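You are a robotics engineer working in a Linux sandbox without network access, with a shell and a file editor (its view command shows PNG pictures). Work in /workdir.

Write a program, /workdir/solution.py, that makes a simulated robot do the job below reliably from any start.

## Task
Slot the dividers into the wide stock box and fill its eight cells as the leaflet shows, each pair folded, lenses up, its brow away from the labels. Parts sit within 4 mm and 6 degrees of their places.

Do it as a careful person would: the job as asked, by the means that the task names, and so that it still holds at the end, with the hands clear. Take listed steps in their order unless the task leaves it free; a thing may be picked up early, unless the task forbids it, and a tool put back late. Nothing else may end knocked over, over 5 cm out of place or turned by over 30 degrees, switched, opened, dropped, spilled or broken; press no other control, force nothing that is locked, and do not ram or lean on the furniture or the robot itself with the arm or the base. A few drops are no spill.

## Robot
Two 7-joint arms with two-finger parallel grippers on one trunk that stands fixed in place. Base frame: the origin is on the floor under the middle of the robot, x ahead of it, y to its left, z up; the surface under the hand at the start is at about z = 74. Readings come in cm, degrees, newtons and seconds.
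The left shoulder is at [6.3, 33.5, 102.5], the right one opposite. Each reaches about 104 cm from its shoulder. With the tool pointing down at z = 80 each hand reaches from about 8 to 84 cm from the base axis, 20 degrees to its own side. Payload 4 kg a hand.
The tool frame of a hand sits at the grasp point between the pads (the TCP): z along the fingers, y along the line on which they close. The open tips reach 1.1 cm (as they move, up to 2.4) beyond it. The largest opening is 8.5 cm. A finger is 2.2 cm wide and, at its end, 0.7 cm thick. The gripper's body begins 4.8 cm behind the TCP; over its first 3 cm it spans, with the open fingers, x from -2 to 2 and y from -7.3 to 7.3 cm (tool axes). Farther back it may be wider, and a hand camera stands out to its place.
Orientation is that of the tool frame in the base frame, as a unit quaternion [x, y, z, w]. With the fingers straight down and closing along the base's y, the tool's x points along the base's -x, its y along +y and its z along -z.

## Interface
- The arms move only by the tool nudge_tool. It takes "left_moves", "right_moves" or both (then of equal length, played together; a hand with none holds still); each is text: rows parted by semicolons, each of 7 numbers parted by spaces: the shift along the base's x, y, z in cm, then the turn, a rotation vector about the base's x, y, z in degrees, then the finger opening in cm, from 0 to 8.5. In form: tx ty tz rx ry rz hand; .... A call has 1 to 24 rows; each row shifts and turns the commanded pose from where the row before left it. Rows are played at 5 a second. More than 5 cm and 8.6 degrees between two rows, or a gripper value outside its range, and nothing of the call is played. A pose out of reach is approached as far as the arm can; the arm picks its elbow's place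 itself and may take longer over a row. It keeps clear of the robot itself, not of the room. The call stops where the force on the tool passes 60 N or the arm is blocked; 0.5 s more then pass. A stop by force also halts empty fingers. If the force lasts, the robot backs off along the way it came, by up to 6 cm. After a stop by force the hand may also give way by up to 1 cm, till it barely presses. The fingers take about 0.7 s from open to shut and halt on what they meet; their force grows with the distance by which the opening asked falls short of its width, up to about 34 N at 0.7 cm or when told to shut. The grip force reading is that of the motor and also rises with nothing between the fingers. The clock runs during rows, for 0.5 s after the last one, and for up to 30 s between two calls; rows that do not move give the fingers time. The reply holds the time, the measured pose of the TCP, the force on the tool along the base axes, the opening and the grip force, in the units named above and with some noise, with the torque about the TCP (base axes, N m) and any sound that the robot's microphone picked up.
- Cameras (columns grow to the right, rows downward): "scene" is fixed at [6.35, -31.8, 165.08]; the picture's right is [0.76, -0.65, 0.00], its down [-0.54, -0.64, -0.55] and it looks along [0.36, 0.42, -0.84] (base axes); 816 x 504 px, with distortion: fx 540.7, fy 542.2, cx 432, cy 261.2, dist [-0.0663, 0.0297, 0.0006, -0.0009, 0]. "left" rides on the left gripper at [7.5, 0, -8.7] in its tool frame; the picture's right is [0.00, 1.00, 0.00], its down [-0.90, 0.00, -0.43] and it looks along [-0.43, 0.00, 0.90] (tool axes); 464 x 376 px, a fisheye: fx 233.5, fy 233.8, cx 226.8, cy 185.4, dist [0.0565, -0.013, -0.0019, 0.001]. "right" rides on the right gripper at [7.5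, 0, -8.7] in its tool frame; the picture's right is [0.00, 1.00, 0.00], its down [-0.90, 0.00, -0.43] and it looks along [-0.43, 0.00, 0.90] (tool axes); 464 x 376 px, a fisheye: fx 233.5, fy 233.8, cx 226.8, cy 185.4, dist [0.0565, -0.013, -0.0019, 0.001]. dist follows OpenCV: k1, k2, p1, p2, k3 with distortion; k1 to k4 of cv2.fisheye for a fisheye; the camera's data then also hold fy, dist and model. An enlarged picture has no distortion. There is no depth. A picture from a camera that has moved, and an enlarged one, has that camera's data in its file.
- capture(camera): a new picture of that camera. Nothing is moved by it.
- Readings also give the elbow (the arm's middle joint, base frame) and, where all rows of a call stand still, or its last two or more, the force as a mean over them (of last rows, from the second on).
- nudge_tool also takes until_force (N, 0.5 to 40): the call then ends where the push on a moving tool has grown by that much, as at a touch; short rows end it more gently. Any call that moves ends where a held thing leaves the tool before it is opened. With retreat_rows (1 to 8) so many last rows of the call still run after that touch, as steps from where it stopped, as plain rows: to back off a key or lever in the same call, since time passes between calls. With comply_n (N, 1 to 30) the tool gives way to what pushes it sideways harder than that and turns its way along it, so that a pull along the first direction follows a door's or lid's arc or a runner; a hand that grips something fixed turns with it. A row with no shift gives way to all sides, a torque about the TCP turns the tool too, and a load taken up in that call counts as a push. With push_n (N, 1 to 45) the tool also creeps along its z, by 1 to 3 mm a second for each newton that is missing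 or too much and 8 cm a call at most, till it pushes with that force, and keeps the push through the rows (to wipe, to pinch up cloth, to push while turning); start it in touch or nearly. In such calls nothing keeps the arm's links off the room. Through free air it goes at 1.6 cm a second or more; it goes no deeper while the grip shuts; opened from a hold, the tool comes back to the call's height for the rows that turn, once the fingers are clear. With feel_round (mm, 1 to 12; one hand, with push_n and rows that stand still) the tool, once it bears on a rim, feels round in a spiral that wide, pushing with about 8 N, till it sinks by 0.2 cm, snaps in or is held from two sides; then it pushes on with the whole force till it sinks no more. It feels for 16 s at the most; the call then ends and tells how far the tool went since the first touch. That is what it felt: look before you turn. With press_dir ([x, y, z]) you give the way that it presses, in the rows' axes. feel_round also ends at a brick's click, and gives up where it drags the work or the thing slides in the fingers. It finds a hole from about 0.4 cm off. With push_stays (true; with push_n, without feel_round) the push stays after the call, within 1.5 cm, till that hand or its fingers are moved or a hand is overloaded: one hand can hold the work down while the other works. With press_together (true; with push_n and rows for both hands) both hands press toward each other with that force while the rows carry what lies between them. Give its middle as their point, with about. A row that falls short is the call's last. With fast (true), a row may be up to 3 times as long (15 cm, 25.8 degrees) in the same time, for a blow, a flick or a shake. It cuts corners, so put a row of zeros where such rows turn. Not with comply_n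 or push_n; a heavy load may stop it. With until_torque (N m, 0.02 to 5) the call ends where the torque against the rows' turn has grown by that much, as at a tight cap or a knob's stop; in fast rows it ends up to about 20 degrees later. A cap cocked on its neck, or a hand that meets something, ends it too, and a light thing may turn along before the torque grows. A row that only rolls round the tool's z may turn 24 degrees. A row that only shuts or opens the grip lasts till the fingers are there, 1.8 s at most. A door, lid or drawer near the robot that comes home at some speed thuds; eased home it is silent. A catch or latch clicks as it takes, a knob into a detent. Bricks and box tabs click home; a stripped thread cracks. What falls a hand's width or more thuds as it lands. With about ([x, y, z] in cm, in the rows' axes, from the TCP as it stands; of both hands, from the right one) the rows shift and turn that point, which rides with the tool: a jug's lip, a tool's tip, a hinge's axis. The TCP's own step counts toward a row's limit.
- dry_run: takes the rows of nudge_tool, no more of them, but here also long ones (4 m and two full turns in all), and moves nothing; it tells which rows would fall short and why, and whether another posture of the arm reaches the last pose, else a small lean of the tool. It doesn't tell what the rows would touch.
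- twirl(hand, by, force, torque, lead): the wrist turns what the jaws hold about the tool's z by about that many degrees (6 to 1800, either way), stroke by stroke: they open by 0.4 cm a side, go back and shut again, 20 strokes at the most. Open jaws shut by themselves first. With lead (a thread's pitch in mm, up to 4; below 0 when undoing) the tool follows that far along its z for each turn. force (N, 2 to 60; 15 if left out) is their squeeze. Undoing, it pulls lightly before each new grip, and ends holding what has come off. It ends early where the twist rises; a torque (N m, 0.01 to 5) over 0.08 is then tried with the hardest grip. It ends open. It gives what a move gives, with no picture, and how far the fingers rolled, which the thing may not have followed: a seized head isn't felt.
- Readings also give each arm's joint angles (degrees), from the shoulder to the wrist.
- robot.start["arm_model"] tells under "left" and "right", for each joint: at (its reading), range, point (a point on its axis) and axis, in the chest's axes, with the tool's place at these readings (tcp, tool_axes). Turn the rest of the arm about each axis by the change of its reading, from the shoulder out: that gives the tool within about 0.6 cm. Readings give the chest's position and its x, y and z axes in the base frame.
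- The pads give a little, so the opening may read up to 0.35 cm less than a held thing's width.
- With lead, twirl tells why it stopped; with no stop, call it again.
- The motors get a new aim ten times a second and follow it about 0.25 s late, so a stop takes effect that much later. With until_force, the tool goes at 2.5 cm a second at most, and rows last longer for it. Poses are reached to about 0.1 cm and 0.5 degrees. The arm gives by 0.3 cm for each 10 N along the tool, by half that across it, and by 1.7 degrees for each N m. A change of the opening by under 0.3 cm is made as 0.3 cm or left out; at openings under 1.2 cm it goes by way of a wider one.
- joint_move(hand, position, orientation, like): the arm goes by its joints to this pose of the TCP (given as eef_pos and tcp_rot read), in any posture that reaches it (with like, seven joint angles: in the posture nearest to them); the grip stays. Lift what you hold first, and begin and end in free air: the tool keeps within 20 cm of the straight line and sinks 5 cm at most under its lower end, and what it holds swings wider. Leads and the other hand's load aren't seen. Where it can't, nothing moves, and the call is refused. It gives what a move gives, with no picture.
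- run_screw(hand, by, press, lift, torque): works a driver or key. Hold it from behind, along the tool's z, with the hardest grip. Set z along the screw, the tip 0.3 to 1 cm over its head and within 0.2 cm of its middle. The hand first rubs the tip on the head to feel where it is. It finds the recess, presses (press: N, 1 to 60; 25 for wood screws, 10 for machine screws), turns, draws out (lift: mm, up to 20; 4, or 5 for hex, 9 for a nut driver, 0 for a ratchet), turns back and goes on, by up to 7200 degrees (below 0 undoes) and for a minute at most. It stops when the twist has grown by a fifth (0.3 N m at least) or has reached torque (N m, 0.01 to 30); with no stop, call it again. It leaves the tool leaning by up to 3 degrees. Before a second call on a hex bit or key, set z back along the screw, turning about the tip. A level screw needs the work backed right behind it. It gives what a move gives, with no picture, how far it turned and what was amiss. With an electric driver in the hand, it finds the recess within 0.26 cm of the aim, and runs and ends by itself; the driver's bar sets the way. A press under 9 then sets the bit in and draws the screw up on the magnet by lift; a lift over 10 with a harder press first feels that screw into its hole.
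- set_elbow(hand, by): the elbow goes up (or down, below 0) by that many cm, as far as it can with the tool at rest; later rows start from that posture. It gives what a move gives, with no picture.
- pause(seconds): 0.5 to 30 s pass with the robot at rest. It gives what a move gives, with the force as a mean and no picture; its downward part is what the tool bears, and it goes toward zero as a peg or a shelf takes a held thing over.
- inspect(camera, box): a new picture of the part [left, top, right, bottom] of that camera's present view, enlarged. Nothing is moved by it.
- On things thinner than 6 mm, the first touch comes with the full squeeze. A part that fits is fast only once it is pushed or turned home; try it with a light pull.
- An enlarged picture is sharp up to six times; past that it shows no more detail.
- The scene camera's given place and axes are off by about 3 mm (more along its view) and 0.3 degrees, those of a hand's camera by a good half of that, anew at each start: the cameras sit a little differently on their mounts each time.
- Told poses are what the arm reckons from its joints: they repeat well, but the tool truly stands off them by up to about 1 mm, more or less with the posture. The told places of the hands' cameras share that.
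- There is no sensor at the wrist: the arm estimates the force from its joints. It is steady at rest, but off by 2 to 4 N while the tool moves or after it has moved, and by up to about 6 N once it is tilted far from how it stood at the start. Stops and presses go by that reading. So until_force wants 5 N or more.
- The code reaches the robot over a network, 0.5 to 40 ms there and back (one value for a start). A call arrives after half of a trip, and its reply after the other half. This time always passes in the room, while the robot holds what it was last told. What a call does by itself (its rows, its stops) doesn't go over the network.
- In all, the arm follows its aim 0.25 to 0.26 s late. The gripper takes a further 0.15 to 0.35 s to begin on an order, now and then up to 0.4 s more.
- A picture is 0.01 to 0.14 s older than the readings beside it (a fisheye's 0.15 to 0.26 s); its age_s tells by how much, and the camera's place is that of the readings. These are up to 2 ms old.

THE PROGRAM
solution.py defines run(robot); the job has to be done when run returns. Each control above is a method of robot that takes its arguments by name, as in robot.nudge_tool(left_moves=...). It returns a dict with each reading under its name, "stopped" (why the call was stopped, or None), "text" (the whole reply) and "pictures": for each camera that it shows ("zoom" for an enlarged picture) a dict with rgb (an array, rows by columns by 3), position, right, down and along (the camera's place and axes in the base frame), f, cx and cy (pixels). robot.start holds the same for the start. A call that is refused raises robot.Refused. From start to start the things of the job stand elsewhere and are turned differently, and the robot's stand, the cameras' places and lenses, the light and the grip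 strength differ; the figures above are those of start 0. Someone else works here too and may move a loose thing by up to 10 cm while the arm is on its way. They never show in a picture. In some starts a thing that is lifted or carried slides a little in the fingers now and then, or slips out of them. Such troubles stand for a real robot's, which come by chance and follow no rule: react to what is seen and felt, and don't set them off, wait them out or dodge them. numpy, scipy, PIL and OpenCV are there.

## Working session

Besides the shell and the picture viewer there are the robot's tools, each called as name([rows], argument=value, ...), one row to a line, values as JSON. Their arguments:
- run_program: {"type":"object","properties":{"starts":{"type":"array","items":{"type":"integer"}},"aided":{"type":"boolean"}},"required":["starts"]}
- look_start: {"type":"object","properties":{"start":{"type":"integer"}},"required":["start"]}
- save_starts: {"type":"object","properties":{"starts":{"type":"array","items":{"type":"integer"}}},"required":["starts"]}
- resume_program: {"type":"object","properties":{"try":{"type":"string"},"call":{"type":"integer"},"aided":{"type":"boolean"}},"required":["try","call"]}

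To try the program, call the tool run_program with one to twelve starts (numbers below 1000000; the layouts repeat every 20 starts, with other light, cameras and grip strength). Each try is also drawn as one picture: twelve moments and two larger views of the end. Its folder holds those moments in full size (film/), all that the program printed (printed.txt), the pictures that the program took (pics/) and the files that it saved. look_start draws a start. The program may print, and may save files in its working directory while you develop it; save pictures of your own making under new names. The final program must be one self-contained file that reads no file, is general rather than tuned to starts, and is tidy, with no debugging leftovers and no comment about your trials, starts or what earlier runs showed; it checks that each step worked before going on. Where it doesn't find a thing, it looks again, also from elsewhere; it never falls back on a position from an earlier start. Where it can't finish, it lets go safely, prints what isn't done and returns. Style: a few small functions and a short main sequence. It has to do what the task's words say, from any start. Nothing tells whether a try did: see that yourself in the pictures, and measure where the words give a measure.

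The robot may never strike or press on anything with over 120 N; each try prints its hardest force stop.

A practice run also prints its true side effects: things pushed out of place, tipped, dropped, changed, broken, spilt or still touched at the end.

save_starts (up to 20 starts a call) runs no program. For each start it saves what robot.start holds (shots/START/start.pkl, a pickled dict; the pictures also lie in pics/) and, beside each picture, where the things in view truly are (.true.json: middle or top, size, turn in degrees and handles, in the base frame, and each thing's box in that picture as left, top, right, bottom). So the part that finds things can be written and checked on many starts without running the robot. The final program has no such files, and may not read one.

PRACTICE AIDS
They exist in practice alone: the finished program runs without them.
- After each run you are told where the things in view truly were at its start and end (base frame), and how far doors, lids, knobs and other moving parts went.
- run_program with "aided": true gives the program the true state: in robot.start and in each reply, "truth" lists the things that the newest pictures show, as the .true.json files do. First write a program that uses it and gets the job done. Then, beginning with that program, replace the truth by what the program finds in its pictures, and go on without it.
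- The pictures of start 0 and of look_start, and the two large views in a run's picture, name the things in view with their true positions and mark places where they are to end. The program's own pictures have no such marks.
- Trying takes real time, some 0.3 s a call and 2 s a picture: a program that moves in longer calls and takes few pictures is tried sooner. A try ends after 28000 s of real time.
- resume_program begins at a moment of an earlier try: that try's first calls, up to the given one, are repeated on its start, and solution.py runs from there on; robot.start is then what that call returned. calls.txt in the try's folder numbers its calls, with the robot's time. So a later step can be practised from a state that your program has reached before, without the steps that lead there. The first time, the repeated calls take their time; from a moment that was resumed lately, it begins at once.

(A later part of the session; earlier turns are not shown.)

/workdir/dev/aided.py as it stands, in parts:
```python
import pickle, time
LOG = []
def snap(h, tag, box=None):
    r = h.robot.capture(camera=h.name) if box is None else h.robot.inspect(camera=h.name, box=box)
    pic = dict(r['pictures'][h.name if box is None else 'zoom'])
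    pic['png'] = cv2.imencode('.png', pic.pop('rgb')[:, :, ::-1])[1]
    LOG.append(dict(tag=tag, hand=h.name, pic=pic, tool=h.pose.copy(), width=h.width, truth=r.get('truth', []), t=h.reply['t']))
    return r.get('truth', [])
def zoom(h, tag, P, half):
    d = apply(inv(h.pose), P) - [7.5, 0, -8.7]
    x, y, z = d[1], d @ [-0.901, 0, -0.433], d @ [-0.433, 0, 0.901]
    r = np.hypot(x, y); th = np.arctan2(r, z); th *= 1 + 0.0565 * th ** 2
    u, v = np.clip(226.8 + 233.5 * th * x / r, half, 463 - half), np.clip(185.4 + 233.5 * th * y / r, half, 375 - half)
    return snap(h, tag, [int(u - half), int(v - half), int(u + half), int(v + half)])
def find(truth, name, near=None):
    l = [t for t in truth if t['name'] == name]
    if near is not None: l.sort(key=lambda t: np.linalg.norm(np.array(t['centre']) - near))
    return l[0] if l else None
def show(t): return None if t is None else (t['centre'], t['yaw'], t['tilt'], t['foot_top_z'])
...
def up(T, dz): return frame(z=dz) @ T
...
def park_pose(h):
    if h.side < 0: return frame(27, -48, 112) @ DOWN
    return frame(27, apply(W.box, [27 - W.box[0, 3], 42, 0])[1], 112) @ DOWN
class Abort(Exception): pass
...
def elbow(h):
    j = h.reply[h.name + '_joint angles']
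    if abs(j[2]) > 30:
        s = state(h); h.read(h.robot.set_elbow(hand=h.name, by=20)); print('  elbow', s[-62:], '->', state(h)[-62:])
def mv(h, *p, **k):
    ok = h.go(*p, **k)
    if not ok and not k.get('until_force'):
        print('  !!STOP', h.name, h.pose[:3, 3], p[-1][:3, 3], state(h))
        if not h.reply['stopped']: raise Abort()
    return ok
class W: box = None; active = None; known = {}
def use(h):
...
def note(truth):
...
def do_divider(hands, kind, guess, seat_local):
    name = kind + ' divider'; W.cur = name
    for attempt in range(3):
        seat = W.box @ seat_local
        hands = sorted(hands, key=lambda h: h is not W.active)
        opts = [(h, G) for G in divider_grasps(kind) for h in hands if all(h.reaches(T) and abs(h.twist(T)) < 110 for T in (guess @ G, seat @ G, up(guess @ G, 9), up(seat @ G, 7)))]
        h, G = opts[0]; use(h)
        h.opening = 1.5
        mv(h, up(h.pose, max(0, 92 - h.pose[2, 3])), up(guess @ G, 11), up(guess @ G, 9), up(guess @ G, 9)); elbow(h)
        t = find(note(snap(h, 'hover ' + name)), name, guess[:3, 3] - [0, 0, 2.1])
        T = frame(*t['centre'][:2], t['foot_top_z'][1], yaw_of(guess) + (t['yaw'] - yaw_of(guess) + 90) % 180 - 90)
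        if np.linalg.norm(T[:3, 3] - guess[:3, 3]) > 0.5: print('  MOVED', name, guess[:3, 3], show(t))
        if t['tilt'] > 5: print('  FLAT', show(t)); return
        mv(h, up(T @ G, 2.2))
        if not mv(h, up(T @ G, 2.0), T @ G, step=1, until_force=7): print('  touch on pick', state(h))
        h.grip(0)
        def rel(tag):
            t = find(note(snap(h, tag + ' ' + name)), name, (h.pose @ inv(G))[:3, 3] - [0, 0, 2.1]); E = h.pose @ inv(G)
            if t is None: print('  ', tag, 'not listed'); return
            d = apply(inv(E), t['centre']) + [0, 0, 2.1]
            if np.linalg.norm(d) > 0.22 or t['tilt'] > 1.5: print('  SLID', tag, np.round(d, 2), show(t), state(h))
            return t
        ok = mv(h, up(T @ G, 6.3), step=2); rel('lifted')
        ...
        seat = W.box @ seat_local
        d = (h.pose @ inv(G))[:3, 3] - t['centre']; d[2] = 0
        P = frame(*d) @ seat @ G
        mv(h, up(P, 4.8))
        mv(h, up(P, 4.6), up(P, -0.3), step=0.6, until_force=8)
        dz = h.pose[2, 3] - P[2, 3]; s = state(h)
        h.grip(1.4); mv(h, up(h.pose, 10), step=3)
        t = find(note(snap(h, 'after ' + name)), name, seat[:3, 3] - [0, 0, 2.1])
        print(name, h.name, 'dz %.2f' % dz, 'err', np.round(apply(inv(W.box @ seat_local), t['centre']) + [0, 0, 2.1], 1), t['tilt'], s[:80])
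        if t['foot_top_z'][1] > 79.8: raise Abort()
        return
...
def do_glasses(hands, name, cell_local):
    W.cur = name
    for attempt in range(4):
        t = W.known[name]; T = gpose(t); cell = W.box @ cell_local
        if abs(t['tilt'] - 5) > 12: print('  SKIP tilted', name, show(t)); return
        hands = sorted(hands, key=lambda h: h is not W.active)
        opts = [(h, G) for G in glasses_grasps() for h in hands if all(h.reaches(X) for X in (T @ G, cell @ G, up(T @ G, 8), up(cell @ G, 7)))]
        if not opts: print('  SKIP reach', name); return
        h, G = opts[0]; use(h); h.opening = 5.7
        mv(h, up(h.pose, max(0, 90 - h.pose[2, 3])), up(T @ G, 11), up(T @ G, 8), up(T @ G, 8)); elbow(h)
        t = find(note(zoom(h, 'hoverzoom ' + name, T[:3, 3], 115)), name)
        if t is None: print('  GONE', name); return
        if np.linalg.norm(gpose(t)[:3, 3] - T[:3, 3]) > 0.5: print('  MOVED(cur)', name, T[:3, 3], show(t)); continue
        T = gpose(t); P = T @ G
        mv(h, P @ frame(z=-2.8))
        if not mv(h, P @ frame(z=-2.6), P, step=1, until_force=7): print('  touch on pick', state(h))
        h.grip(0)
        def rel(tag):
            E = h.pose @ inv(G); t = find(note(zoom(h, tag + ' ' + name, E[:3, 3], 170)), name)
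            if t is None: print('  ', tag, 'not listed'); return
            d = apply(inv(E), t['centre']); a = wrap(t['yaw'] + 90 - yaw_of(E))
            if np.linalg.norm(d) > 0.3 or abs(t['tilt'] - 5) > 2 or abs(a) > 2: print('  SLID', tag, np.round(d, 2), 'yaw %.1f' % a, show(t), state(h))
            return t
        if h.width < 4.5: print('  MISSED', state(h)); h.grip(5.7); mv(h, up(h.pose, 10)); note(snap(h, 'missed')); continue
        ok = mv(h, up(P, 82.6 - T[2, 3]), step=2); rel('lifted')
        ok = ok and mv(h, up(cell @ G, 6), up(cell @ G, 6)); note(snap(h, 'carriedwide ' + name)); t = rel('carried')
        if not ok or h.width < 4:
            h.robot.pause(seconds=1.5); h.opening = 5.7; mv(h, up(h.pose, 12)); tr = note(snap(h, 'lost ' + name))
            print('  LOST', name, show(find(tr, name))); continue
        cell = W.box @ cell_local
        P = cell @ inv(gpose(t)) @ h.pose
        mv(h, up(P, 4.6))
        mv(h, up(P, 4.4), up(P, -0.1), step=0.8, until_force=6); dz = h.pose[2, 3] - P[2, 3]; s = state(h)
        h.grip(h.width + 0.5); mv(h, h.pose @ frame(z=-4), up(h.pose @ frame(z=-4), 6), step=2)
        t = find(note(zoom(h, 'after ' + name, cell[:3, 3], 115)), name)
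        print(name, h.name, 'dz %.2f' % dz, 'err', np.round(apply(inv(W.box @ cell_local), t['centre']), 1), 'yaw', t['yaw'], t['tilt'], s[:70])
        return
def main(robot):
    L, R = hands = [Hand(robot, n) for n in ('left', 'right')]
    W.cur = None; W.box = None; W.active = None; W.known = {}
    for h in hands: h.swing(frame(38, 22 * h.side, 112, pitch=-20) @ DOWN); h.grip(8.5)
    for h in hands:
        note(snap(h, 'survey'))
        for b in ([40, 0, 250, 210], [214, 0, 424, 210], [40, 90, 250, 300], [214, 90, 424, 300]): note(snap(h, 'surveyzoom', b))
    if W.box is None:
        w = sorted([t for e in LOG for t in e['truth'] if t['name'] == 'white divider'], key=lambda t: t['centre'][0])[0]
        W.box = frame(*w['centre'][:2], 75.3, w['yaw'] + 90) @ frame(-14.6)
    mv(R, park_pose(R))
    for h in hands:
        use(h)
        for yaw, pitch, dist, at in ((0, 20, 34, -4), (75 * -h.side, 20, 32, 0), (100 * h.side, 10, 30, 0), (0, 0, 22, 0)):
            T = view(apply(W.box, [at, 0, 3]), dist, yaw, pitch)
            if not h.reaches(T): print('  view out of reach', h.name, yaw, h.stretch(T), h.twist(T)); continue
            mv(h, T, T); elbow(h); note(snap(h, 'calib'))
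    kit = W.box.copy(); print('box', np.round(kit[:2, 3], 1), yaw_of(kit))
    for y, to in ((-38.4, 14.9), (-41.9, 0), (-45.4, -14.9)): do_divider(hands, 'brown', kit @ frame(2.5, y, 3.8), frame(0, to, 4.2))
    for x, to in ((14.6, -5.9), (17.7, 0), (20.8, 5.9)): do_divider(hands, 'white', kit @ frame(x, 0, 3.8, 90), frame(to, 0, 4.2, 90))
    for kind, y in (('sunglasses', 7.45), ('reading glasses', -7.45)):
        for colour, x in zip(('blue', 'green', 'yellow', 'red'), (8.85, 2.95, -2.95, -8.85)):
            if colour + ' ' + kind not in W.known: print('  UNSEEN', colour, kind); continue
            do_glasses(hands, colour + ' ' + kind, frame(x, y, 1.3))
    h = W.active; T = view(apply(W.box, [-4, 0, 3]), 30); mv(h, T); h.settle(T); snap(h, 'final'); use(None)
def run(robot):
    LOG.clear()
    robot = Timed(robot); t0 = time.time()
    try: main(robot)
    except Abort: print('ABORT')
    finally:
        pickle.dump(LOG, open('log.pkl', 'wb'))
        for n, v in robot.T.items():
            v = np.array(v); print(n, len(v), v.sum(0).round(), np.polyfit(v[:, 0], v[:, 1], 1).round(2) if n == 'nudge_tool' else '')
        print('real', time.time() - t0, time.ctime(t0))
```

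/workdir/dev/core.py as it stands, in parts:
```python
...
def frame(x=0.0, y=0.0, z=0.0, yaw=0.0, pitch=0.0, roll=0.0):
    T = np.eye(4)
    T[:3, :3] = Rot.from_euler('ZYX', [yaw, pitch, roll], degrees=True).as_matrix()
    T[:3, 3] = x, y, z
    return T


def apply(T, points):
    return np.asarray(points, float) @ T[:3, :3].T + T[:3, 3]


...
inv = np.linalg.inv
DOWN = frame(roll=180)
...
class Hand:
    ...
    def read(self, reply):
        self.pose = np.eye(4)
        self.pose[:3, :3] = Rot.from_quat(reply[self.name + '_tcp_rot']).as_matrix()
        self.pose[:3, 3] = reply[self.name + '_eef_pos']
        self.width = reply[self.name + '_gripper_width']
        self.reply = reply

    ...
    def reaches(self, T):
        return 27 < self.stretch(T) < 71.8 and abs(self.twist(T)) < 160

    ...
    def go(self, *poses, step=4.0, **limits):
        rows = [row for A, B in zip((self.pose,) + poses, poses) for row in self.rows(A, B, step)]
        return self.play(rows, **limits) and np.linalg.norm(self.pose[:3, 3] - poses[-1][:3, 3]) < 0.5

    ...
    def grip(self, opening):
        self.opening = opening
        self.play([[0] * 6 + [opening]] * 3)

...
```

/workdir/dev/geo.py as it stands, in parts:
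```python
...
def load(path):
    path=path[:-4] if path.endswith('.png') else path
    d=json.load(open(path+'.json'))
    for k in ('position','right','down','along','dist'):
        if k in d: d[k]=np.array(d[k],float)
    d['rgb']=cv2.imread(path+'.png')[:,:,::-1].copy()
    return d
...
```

run_program(starts=[0,1], aided=true)

```text
start 0: the program ran to its end; ended at 336 s after 248 calls; force stops 0; side effects: none; picture: runs/012_start0/film.png
truly, at the start (base frame, cm): brown divider middle [48.0, -24.7, 77.0], turned 0.0 degrees; white divider middle [60.1, 13.7, 77.0], turned -90.0 degrees; brown divider middle [48.0, -28.2, 77.0], turned 0.0 degrees; white divider middle [63.2, 13.7, 77.0], turned -90.0 degrees; brown divider middle [48.0, -31.7, 77.0], turned 0.0 degrees; white divider middle [66.3, 13.7, 77.0], turned -90.0 degrees; red sunglasses middle [62.3, -13.1, 76.2], turned -94.0 degrees; yellow sunglasses middle [37.4, 40.5, 76.2], turned -94.0 degrees; green sunglasses middle [45.7, -13.1, 76.2], turned -96.0 degrees; blue sunglasses middle [54.0, 40.5, 76.2], turned -96.0 degrees; red reading glasses middle [62.4, 40.5, 76.2], turned -85.0 degrees; yellow reading glasses middle [54.1, -13.1, 76.2], turned -88.0 degrees; green reading glasses middle [45.8, 40.5, 76.2], turned -88.0 degrees; blue reading glasses middle [37.5, -13.1, 76.2], turned -85.0 degrees; right temple arm middle [54.6, -12.5, 75.7], turned to 87.6 degrees (shut 88.0, open 0.0); left temple arm middle [54.6, -13.5, 75.1], turned to 85.0 degrees (shut 85.0, open 0.0)
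truly, at the end (base frame, cm): brown divider middle [45.5, 28.9, 77.4], turned 0.0 degrees; white divider middle [39.6, 14.1, 77.4], turned -90.0 degrees; brown divider middle [45.5, 14.0, 77.4], turned 0.0 degrees; white divider middle [45.5, 14.0, 77.4], turned -90.0 degrees; brown divider middle [45.5, -0.8, 77.4], turned 0.0 degrees; white divider middle [51.4, 14.1, 77.4], turned -90.0 degrees; red sunglasses middle [36.7, 21.5, 76.6], turned -90.0 degrees; yellow sunglasses middle [42.4, 21.3, 76.6], turned -89.0 degrees; green sunglasses middle [48.4, 21.5, 76.6], turned -90.0 degrees; blue sunglasses middle [54.4, 21.5, 76.6], turned -90.0 degrees; red reading glasses middle [36.8, 6.6, 76.6], turned -91.0 degrees; yellow reading glasses middle [42.5, 6.4, 76.6], turned -89.0 degrees; green reading glasses middle [48.5, 6.5, 76.6], turned -91.0 degrees; blue reading glasses middle [54.4, 6.7, 76.6], turned -90.0 degrees
truly, parts that move: right temple arm turns from 88 (shut) to 0 (open) degrees: 87.6 at the start, 87.5 to 87.7 on the way, 87.6 at the end; left temple arm turns from 85 (shut) to 0 (open) degrees: 85 at the start, 84.9 to 85 on the way, 85 at the end; right temple arm turns from 88 (shut) to 0 (open) degrees: 87.6 at the start, 87.6 to 87.6 on the way, 87.6 at the end; right temple arm turns from 88 (shut) to 0 (open) degrees: 87.6 at the start, 87.6 to 87.6 on the way, 87.6 at the end
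4] el [32, 31, 136] stopp
  SLID carried [-0.06  0.   -0.48] ([51.4, 13.8, 82.8], -90.0, 4, [79.5, 86.1]) w 0.29 F [1.4, -3.1, 0.2] J [3, 36, -20, 97, -3, 43, 73] el [31, 32, 136] 
white divider left dz 0.26 err [0.1 0.  0. ] 0 w 0.29 F [-0.1, -2.1, 2.5] J [4, 42, -19, 99, -2, 35, 73] el [34, 32, 134] stopp
blue sunglasses left dz -0.04 err [0. 0. 0.] yaw -90.0 5 w 4.99 F [0.6, 0.5, 2.1] J [28, 44, 16, 96, 0, 44, -17] el [33, 20, 13
green sunglasses left dz 0.00 err [-0.1  0.   0. ] yaw -90.0 5 w 4.99 F [0.2, 1.4, 1.5] J [30, 40, 15, 108, 3, 36, -21] el [30, 20, 1
  SLID lifted [ 0.04 -0.11 -0.12] yaw 0.2 ([37.5, 40.4, 82.5], -94.0, 8, [80.9, 84.1]) w 4.96 F [1.1, -1.0, -1.5] J [9, 20, 21, 131, 9, 27, 7] el [21, 31, 142] 
  SLID carried [ 0.09 -0.06 -0.18] yaw 0.1 ([42.6, 21.2, 82.4], -90.0, 8, [80.8, 84.1]) w 4.96 F [1.1, 0.3, -0.7] J [38, 28, 20, 116, 3, 41, -22] el [22, 21, 139] 
yellow sunglasses left dz 0.10 err [-0.1 -0.2  0. ] yaw -89.0 5 w 4.96 F [0.1, -1.0, 1.4] J [36, 35, 18, 119, 1, 31, -22] el [26, 19, 
red sunglasses right dz 0.00 err [0.1 0.  0. ] yaw -90.0 5 w 4.99 F [1.6, -1.9, 0.2] J [69, 54, 18, 74, -29, 46, -41] el [19, -1,
blue reading glasses right dz 0.01 err [0.  0.1 0. ] yaw -90.0 5 w 4.96 F [1.2, -2.0, -0.3] J [47, 55, 19, 72, -33, 52, -16] el [30, -8
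  elbow  -1.0, 0.7] J [23, 30, 41, 115, -12, 40, 21] el [26, 25, 139]  -> .2, -0.8, 0.2] J [4, 26, 13, 114, 9, 40, -1] el [25, 32, 140] 
  SLID lifted [ 0.33 -0.18  0.16] yaw 3.0 ([46.1, 40.3, 82.7], -85.0, 1, [81.7, 83.6]) w 4.83 F [1.5, -0.6, 0.4] J [4, 28, 14, 115, 10, 37, -2] el [26, 32, 140] 
  SLID carried [ 0.44 -0.12  0.23] yaw 3.6 ([48.9, 6.3, 82.9], -86.0, 1, [82.0, 83.8]) w 4.80 F [0.1, 0.6, -0.9] J [41, 40, 9, 90, 4, 57, -37] el [27, 16, 135] 
green reading glasses left dz 0.30 err [0. 0. 0.] yaw -91.0 5 w 4.80 F [-0.3, -0.9, 1.5] J [41, 45, 8, 94, 6, 48, -35] el [29, 14, 1
yellow reading glasses left dz 0.05 err [-0. -0.  0.] yaw -89.0 5 w 4.96 F [-0.7, 1.2, 4.2] J [46, 41, 9, 103, 5, 44, -44] el [26, 13, 1
  SLID carried [ 0.35 -0.18  0.28] yaw 3.7 ([37.1, 6.2, 83.0], -86.0, 1, [82.1, 83.9]) w 4.83 F [-0.4, 0.0, -0.6] J [52, 31, 9, 109, 5, 49, -47] el [20, 16, 139] 
red reading glasses left dz 0.27 err [0.1 0.1 0. ] yaw -91.0 5 w 4.80 F [0.6, -0.4, 1.1] J [51, 37, 8, 113, 6, 38, -46] el [23, 13, 1
joint_move 2 [16. 12.] 
nudge_tool 160 [316. 424.] [0.89 0.89]
capture 43 [ 0. 63.] 
inspect 40 [ 0. 51.] 
set_elbow 3 [4. 5.] 
real 554.4928462505341 Fri Dec 25 10:35:19 2026

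start 1: the program ran to its end; ended at 345 s after 257 calls; force stops 0; side effects: none; picture: runs/012_start1/film.png
truly, at the start (base frame, cm): brown divider middle [53.0, -39.7, 77.0], turned 0.0 degrees; white divider middle [65.1, -1.3, 77.0], turned -90.0 degrees; brown divider middle [53.0, -43.2, 77.0], turned 0.0 degrees; white divider middle [68.2, -1.3, 77.0], turned -90.0 degrees; brown divider middle [53.0, -46.7, 77.0], turned 0.0 degrees; white divider middle [71.3, -1.3, 77.0], turned -90.0 degrees; red sunglasses middle [67.3, -28.1, 76.2], turned -94.0 degrees; yellow sunglasses middle [42.4, 25.5, 76.2], turned -94.0 degrees; green sunglasses middle [50.7, -28.1, 76.2], turned -96.0 degrees; blue sunglasses middle [59.0, 25.5, 76.2], turned -96.0 degrees; red reading glasses middle [73.7, 29.6, 75.4], turned 81.0 degrees; yellow reading glasses middle [59.1, -28.1, 76.2], turned -88.0 degrees; green reading glasses middle [50.8, 25.5, 76.2], turned -88.0 degrees; blue reading glasses middle [42.5, -28.1, 76.2], turned -85.0 degrees; right temple arm middle [42.9, -27.5, 75.7], turned to 87.6 degrees (shut 88.0, open 0.0); left temple arm middle [43.0, -28.5, 75.1], turned to 85.0 degrees (shut 85.0, open 0.0)
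truly, at the end (base frame, cm): brown divider middle [50.6, 13.4, 77.4], turned 0.0 degrees; white divider middle [44.7, -1.5, 77.4], turned -90.0 degrees; brown divider middle [50.6, -1.5, 77.4], turned 0.0 degrees; white divider middle [50.6, -1.4, 77.4], turned -90.0 degrees; brown divider middle [50.5, -16.4, 77.4], turned 0.0 degrees; white divider middle [56.5, -1.5, 77.4], turned -90.0 degrees; red sunglasses middle [41.7, 6.0, 76.6], turned -90.0 degrees; yellow sunglasses middle [47.5, 5.9, 76.6], turned -90.0 degrees; green sunglasses middle [53.4, 5.9, 76.6], turned -90.0 degrees; blue sunglasses middle [59.3, 6.0, 76.6], turned -91.0 degrees; red reading glasses middle [41.6, -9.0, 76.6], turned -90.0 degrees; yellow reading glasses middle [47.5, -9.0, 76.6], turned -90.0 degrees; green reading glasses middle [53.4, -8.9, 76.6], turned -90.0 degrees; blue reading glasses middle [59.3, -8.9, 76.6], turned -90.0 degrees
truly, parts that move: right temple arm turns from 88 (shut) to 0 (open) degrees: 87.6 at the start, 87.6 to 87.7 on the way, 87.6 at the end; left temple arm turns from 85 (shut) to 0 (open) degrees: 85 at the start, 84.8 to 85 on the way, 85 at the end; right temple arm turns from 88 (shut) to 0 (open) degrees: 87.6 at the start, 87.6 to 87.6 on the way, 87.6 at the end; right temple arm turns from 88 (shut) to 0 (open) degrees: 87.6 at the start, 87.6 to 87.6 on the way, 87.6 at the end; right temple arm turns from 88 (shut) to 0 (open) degrees: 87.6 at the start, 87.6 to 87.6 on the way, 87.6 at the end; right temple arm turns from 88 (shut) to 0 (open) degrees: 87.6 at the start, 87.6 to 87.6 on the way, 87.6 at the end; right temple arm turns from 88 (shut) to 0 (open) degrees: 87.6 at the start, 87.6 to 87.6 on the way, 87.6 at the end
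, -127] el [24, -12, 134] 
box [50.5 -1.3] 0.0
brown divider right dz 0.00 err [0. 0. 0.] 0 w 0.29 F [-2.6, -0.7, 4.1] J [59, 52, 14, 74, 2, 46, -53] el [24, -5, 128] 
brown divider right dz 0.02 err [0.1 0.1 0. ] 0 w 0.29 F [1.1, -1.3, 1.8] J [54, 42, 20, 99, -7, 30, -35] el [23, -10, 134] 
brown divider right dz -0.07 err [ 0.1 -0.2  0. ] 0 w 0.29 F [0.9, -0.1, 3.8] J [40, 35, 21, 116, -20, 18, -6] el [25, -18, 137] 
  box moved [50.5 -1.3] -> ([50.5, -1.5, 76.6], -90.0, 0, [74.9, 78.4])
white divider right dz -0.15 err [ 0.  -0.1  0. ] 0 w 0.29 F [-0.2, -0.1, 2.6] J [29, 40, -7, 102, -14, 30, 67] el [30, -20, 135] 
white divider right dz -0.09 err [ 0.1 -0.1  0. ] 0 w 0.29 F [1.1, -0.9, 3.8] J [26, 45, -7, 91, -14, 38, 70] el [33, -21, 132] 
white divider right dz -0.03 err [ 0.  -0.1  0. ] 0 w 0.29 F [-2.0, -2.4, 3.2] J [18, 47, -6, 85, -14, 43, 78] el [35, -24, 131] 
blue sunglasses left dz -0.01 err [-0.1 -0.   0. ] yaw -91.0 5 w 5.00 F [-2.1, 0.4, 4.0] J [36, 55, 12, 70, 2, 61, -30] el [34, 13, 1
  MISSED w 0.00 F [0.5, 0.9, -1.0] J [4, 39, 3, 110, -26, 32, 15] el [32, -32, 135] 
green sunglasses right dz -0.02 err [-0.1 -0.   0. ] yaw -90.0 5 w 5.00 F [-0.3, 0.6, 0.8] J [42, 52, 8, 76, -22, 47, -22] el [31, -11,
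yellow sunglasses right dz -0.01 err [-0. -0.  0.] yaw -90.0 5 w 5.00 F [-0.4, 0.5, 1.0] J [45, 48, 6, 87, -22, 39, -24] el [28, -11,
red sunglasses right dz -0.01 err [0.1 0.  0. ] yaw -90.0 5 w 5.00 F [0.4, 0.1, 3.3] J [50, 44, 6, 96, -23, 34, -27] el [25, -11, 
blue reading glasses right dz 0.02 err [-0.1  0.   0. ] yaw -90.0 5 w 4.97 F [-0.2, 0.3, 1.8] J [28, 50, 12, 81, -27, 49, -2] el [35, -18,
green reading glasses right dz 0.02 err [-0.1  0.   0. ] yaw -90.0 5 w 4.97 F [-0.4, 0.5, 1.2] J [29, 45, 9, 94, -28, 40, -2] el [32, -19, 
yellow reading glasses right dz 0.05 err [-0.  -0.1  0. ] yaw -90.0 5 w 4.91 F [-1.0, 0.4, 4.6] J [32, 40, 8, 105, -31, 33, -1] el [29, -19,
red reading glasses left dz 0.00 err [-0.  -0.1  0. ] yaw -90.0 5 w 4.97 F [-2.3, 2.2, 3.2] J [49, 51, -8, 79, 15, 60, 119] el [28, 9, 1
  !!STOP left [ 27.25  39.91 112.08] [ 27.   40.5 112. ] w 5.47 F [-1.0, 0.3, 0.7] J [67, -29, 45, 105, 22, 97, -22] el [-1, 52, 139] stopped in row 14 (left hand): the arm was blocked (upper arm on something outside); the commanded pose is now the measured one
joint_move 2 [18. 14.] 
nudge_tool 167 [323. 432.] [0.91 0.82]
capture 44 [ 0. 70.] 
inspect 41 [ 0. 52.] 
set_elbow 3 [4. 5.] 
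real 573.2606682777405 Fri Dec 25 10:35:21 2026
```

```bash
cd /workdir && head -22 runs/012_start0/printed.txt | cut -c1-200; echo; head -4 runs/012_start1/printed.txt | cut -c1-220; python - <<'E'
import pickle,numpy as np
L=pickle.load(open('runs/012_start1/log.pkl','rb'))
for i,e in enumerate(L):
    t=[t for t in e['truth'] if t['name']=='green sunglasses']
    if 'green sun' in e['tag'] or 'miss' in e['tag']: print(i,e['tag'],e['t'],np.round(e['tool'][:3,3],1),[(x['centre'],x['yaw'],x['tilt']) for x in t])
E
```

```text
  elbow  -2.0, 0.8] J [-26, 20, -52, 104, 0, 50, 53] el [18, 40, 142]  -> 1.0, -0.2] J [-19, 18, -40, 104, -6, 51, 60] el [18, 38, 143] 
  elbow  0.3, -0.2] J [17, 39, -49, 78, 26, 56, 10] el [31, -26, 136]  -> , 1.2, -2.6] J [30, 32, -24, 78, 4, 53, 25] el [26, -22, 138] 
box [45.5 13.7] 0.0
brown divider right dz -0.04 err [0.  0.2 0. ] 0 w 0.29 F [1.9, 0.7, 1.1] J [67, 67, 14, 39, 0, 67, -63] el [21, 3, 119] 
  box moved [45.5 13.7] -> ([45.5, 13.9, 76.6], -90.0, 0, [74.9, 78.4])
brown divider right dz 0.01 err [0. 0. 0.] 0 w 0.29 F [1.4, -3.2, 3.1] J [68, 50, 21, 81, -6, 42, -52] el [19, -3, 129] 
brown divider right dz 0.05 err [0.1 0.  0. ] 0 w 0.29 F [0.5, -2.9, 7.5] J [64, 40, 27, 106, -14, 27, -32] el [18, -9, 135] 
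white divider right dz -0.04 err [0. 0. 0.] 0 w 0.29 F [2.6, 1.1, 4.1] J [48, 46, -5, 87, -9, 36, 46] el [27, -11, 132] 
white divider left dz 0.02 err [0. 0. 0.] 0 w 0.29 F [0.7, -0.8, 1.7] J [5, 38, -20, 111, -5, 28, 74] el [32, 31, 136] stopp
  SLID carried [-0.06  0.   -0.48] ([51.4, 13.8, 82.8], -90.0, 4, [79.5, 86.1]) w 0.29 F [1.4, -3.1, 0.2] J [3, 36, -20, 97, -3, 43, 73] el [31, 32, 136] 
white divider left dz 0.26 err [0.1 0.  0. ] 0 w 0.29 F [-0.1, -2.1, 2.5] J [4, 42, -19, 99, -2, 35, 73] el [34, 32, 134] stopp
blue sunglasses left dz -0.04 err [0. 0. 0.] yaw -90.0 5 w 4.99 F [0.6, 0.5, 2.1] J [28, 44, 16, 96, 0, 44, -17] el [33, 20, 13
green sunglasses left dz 0.00 err [-0.1  0.   0. ] yaw -90.0 5 w 4.99 F [0.2, 1.4, 1.5] J [30, 40, 15, 108, 3, 36, -21] el [30, 20, 1
  SLID lifted [ 0.04 -0.11 -0.12] yaw 0.2 ([37.5, 40.4, 82.5], -94.0, 8, [80.9, 84.1]) w 4.96 F [1.1, -1.0, -1.5] J [9, 20, 21, 131, 9, 27, 7] el [21, 31, 142] 
  SLID carried [ 0.09 -0.06 -0.18] yaw 0.1 ([42.6, 21.2, 82.4], -90.0, 8, [80.8, 84.1]) w 4.96 F [1.1, 0.3, -0.7] J [38, 28, 20, 116, 3, 41, -22] el [22, 21, 139] 
yellow sunglasses left dz 0.10 err [-0.1 -0.2  0. ] yaw -89.0 5 w 4.96 F [0.1, -1.0, 1.4] J [36, 35, 18, 119, 1, 31, -22] el [26, 19, 
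red sunglasses right dz 0.00 err [0.1 0.  0. ] yaw -90.0 5 w 4.99 F [1.6, -1.9, 0.2] J [69, 54, 18, 74, -29, 46, -41] el [19, -1,
blue reading glasses right dz 0.01 err [0.  0.1 0. ] yaw -90.0 5 w 4.96 F [1.2, -2.0, -0.3] J [47, 55, 19, 72, -33, 52, -16] el [30, -8
  elbow  -1.0, 0.7] J [23, 30, 41, 115, -12, 40, 21] el [26, 25, 139]  -> .2, -0.8, 0.2] J [4, 26, 13, 114, 9, 40, -1] el [25, 32, 140] 
  SLID lifted [ 0.33 -0.18  0.16] yaw 3.0 ([46.1, 40.3, 82.7], -85.0, 1, [81.7, 83.6]) w 4.83 F [1.5, -0.6, 0.4] J [4, 28, 14, 115, 10, 37, -2] el [26, 32, 140] 
  SLID carried [ 0.44 -0.12  0.23] yaw 3.6 ([48.9, 6.3, 82.9], -86.0, 1, [82.0, 83.8]) w 4.80 F [0.1, 0.6, -0.9] J [41, 40, 9, 90, 4, 57, -37] el [27, 16, 135] 
green reading glasses left dz 0.30 err [0. 0. 0.] yaw -91.0 5 w 4.80 F [-0.3, -0.9, 1.5] J [41, 45, 8, 94, 6, 48, -35] el [29, 14, 1

  elbow , -1.1, 0.9] J [-2, 35, -52, 85, 20, 55, 26] el [30, 35, 137]  -> , -0.4, 0.6] J [12, 28, -26, 86, -1, 53, 42] el [25, 29, 140] 
  elbow 7, 1.2, 1.6] J [-1, 31, -43, 88, 9, 54, 36] el [27, -34, 139]  ->  -1.0, 0.1] J [13, 26, -19, 88, -7, 54, 49] el [24, -29, 140] 
  elbow 0.1, 0.6] J [54, 41, 34, 66, -13, 85, -124] el [23, -11, 134]  ->  0.4, 0.1] J [51, 40, 27, 65, -9, 84, -127] el [24, -12, 134] 
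box [50.5 -1.3] 0.0
47 hoverzoom green sunglasses 194.7 [ 49.8 -24.9  86. ] [([50.7, -28.1, 76.2], -96.0, 5)]
48 missed 202.9 [ 49.7 -25.   88.1] [([53.7, -36.7, 76.2], -94.0, 5)]
49 hoverzoom green sunglasses 204.6 [ 52.5 -33.7  86. ] [([53.7, -36.7, 76.2], -94.0, 5)]
50 lifted green sunglasses 210.3 [ 52.6 -33.6  84.5] [([53.7, -36.8, 82.5], -95.0, 5)]
51 carriedwide green sunglasses 213.4 [52.2  9.  84.4] [([53.5, 5.9, 82.4], -91.0, 5)]
52 carried green sunglasses 213.4 [52.2  9.  84.4] [([53.5, 5.9, 82.4], -91.0, 5)]
53 after green sunglasses 219.7 [52.   8.2 88.5] [([53.4, 5.9, 76.6], -90.0, 5)]
```

```bash
cd /workdir && python - <<'E'
s=open('dev/aided.py').read()
s=s.replace("return frame(27, -48, 112) @ DOWN","return frame(36, -48, 98) @ DOWN")
s=s.replace("return frame(27, apply(W.box, [27 - W.box[0, 3], 42, 0])[1], 112) @ DOWN","return frame(38, apply(W.box, [38 - W.box[0, 3], 42, 0])[1], 98) @ DOWN")
s=s.replace("frame(38, 22 * h.side, 112, pitch=-20)","frame(43, 4 + 16 * h.side, 104, pitch=-12)")
s=s.replace("""    if abs(j[2]) > 30:""","""    if not -20 < j[2] < 40:""")
s=s.replace("""def mv(h, *p, **k):
    ok = h.go(*p, **k)""","""def allowed(h, T): return h.reaches(T) and (h.side > 0 or apply(inv(W.box), T[:3, 3])[1] < 20)
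def mv(h, *p, **k):
    ok = h.go(*p, **k)
    if h.side > 0 and W.box is not None: W.el = max(W.el, apply(inv(W.box), h.reply['left_elbow'])[1])""")
s=s.replace("class W: box = None;","class W: el = 0; box = None;")
s=s.replace("""        hands = sorted(hands, key=lambda h: h is not W.active)
        opts = [(h, G) for G in divider""","""        hands = sorted(hands, key=lambda h: h.side)
        opts = [(h, G) for G in divider""")
s=s.replace("if all(h.reaches(X) for X in","if all(allowed(h, X) for X in")
s=s.replace("""        mv(h, up(T @ G, 2.2))
""","""        mv(h, up(T @ G, 2.2)); t2 = find(note(snap(h, 'close ' + name)), name, guess[:3, 3] - [0, 0, 2.1])
        if t2 is None or np.linalg.norm(np.subtract(t2['centre'], t['centre'])) > 0.3: print('  MOVED(close)', name, show(t), show(t2))
""")
s=s.replace("""        mv(h, P @ frame(z=-2.8))
""","""        mv(h, P @ frame(z=-2.8)); t2 = find(note(zoom(h, 'close ' + name, T[:3, 3], 150)), name)
        if t2 is None or np.linalg.norm(np.subtract(t2['centre'], t['centre'])) > 0.3:
            print('  MOVED(close)', name, show(t), show(t2)); mv(h, up(h.pose, 12)); note(snap(h, 'moved')); continue
""")
s=s.replace("""h.grip(5.7); mv(h, up(h.pose, 10)); note(snap(h, 'missed')); continue""","""h.grip(5.7); mv(h, up(h.pose, 10)); print('  now', show(t), show(find(note(snap(h, 'missed')), name))); continue""")
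s=s.replace("""        print(name, h.name, 'dz %.2f' % dz, 'err', np.round(apply(inv(W.box @ seat_local), t['centre']) + [0, 0, 2.1], 1), t['tilt'], s[:80])""","""        e = apply(inv(W.box @ seat_local), t['centre']) + [0, 0, 2.1]
        if np.abs(e).max() > 0.25 or abs(dz) > 0.25: print(name, h.name, 'dz %.2f' % dz, 'err', e.round(1), t['tilt'], s[:80])""")
s=s.replace("""        print(name, h.name, 'dz %.2f' % dz, 'err', np.round(apply(inv(W.box @ cell_local), t['centre']), 1), 'yaw', t['yaw'], t['tilt'], s[:70])""","""        e = apply(inv(W.box @ cell_local), t['centre'])
        if np.abs(e).max() > 0.25 or abs(dz) > 0.25: print(name, h.name, 'dz %.2f' % dz, 'err', e.round(1), 'yaw', t['yaw'], t['tilt'], s[:70])""")
s=s.replace("""        for n, v in robot.T.items():
            v = np.array(v); print(n, len(v), v.sum(0).round(), np.polyfit(v[:, 0], v[:, 1], 1).round(2) if n == 'nudge_tool' else '')
        print('real', time.time() - t0, time.ctime(t0))""","""        print('real %.0f' % (time.time() - t0), time.ctime(t0)[11:19], 'elbow', round(W.el))""")
# keep the console short: details go to a file
s=s.replace("LOG = []\n","""LOG = []
import builtins
OUT = open('out.txt', 'w')
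def print(*a): builtins.print(*a, file=OUT, flush=True)
""",1)
open('dev/aided.py','w').write(s)
E
cat dev/core.py dev/aided.py > solution.py; python -c "exec(open('solution.py').read())"; rm -f out.txt
```

```text
(no output)
```

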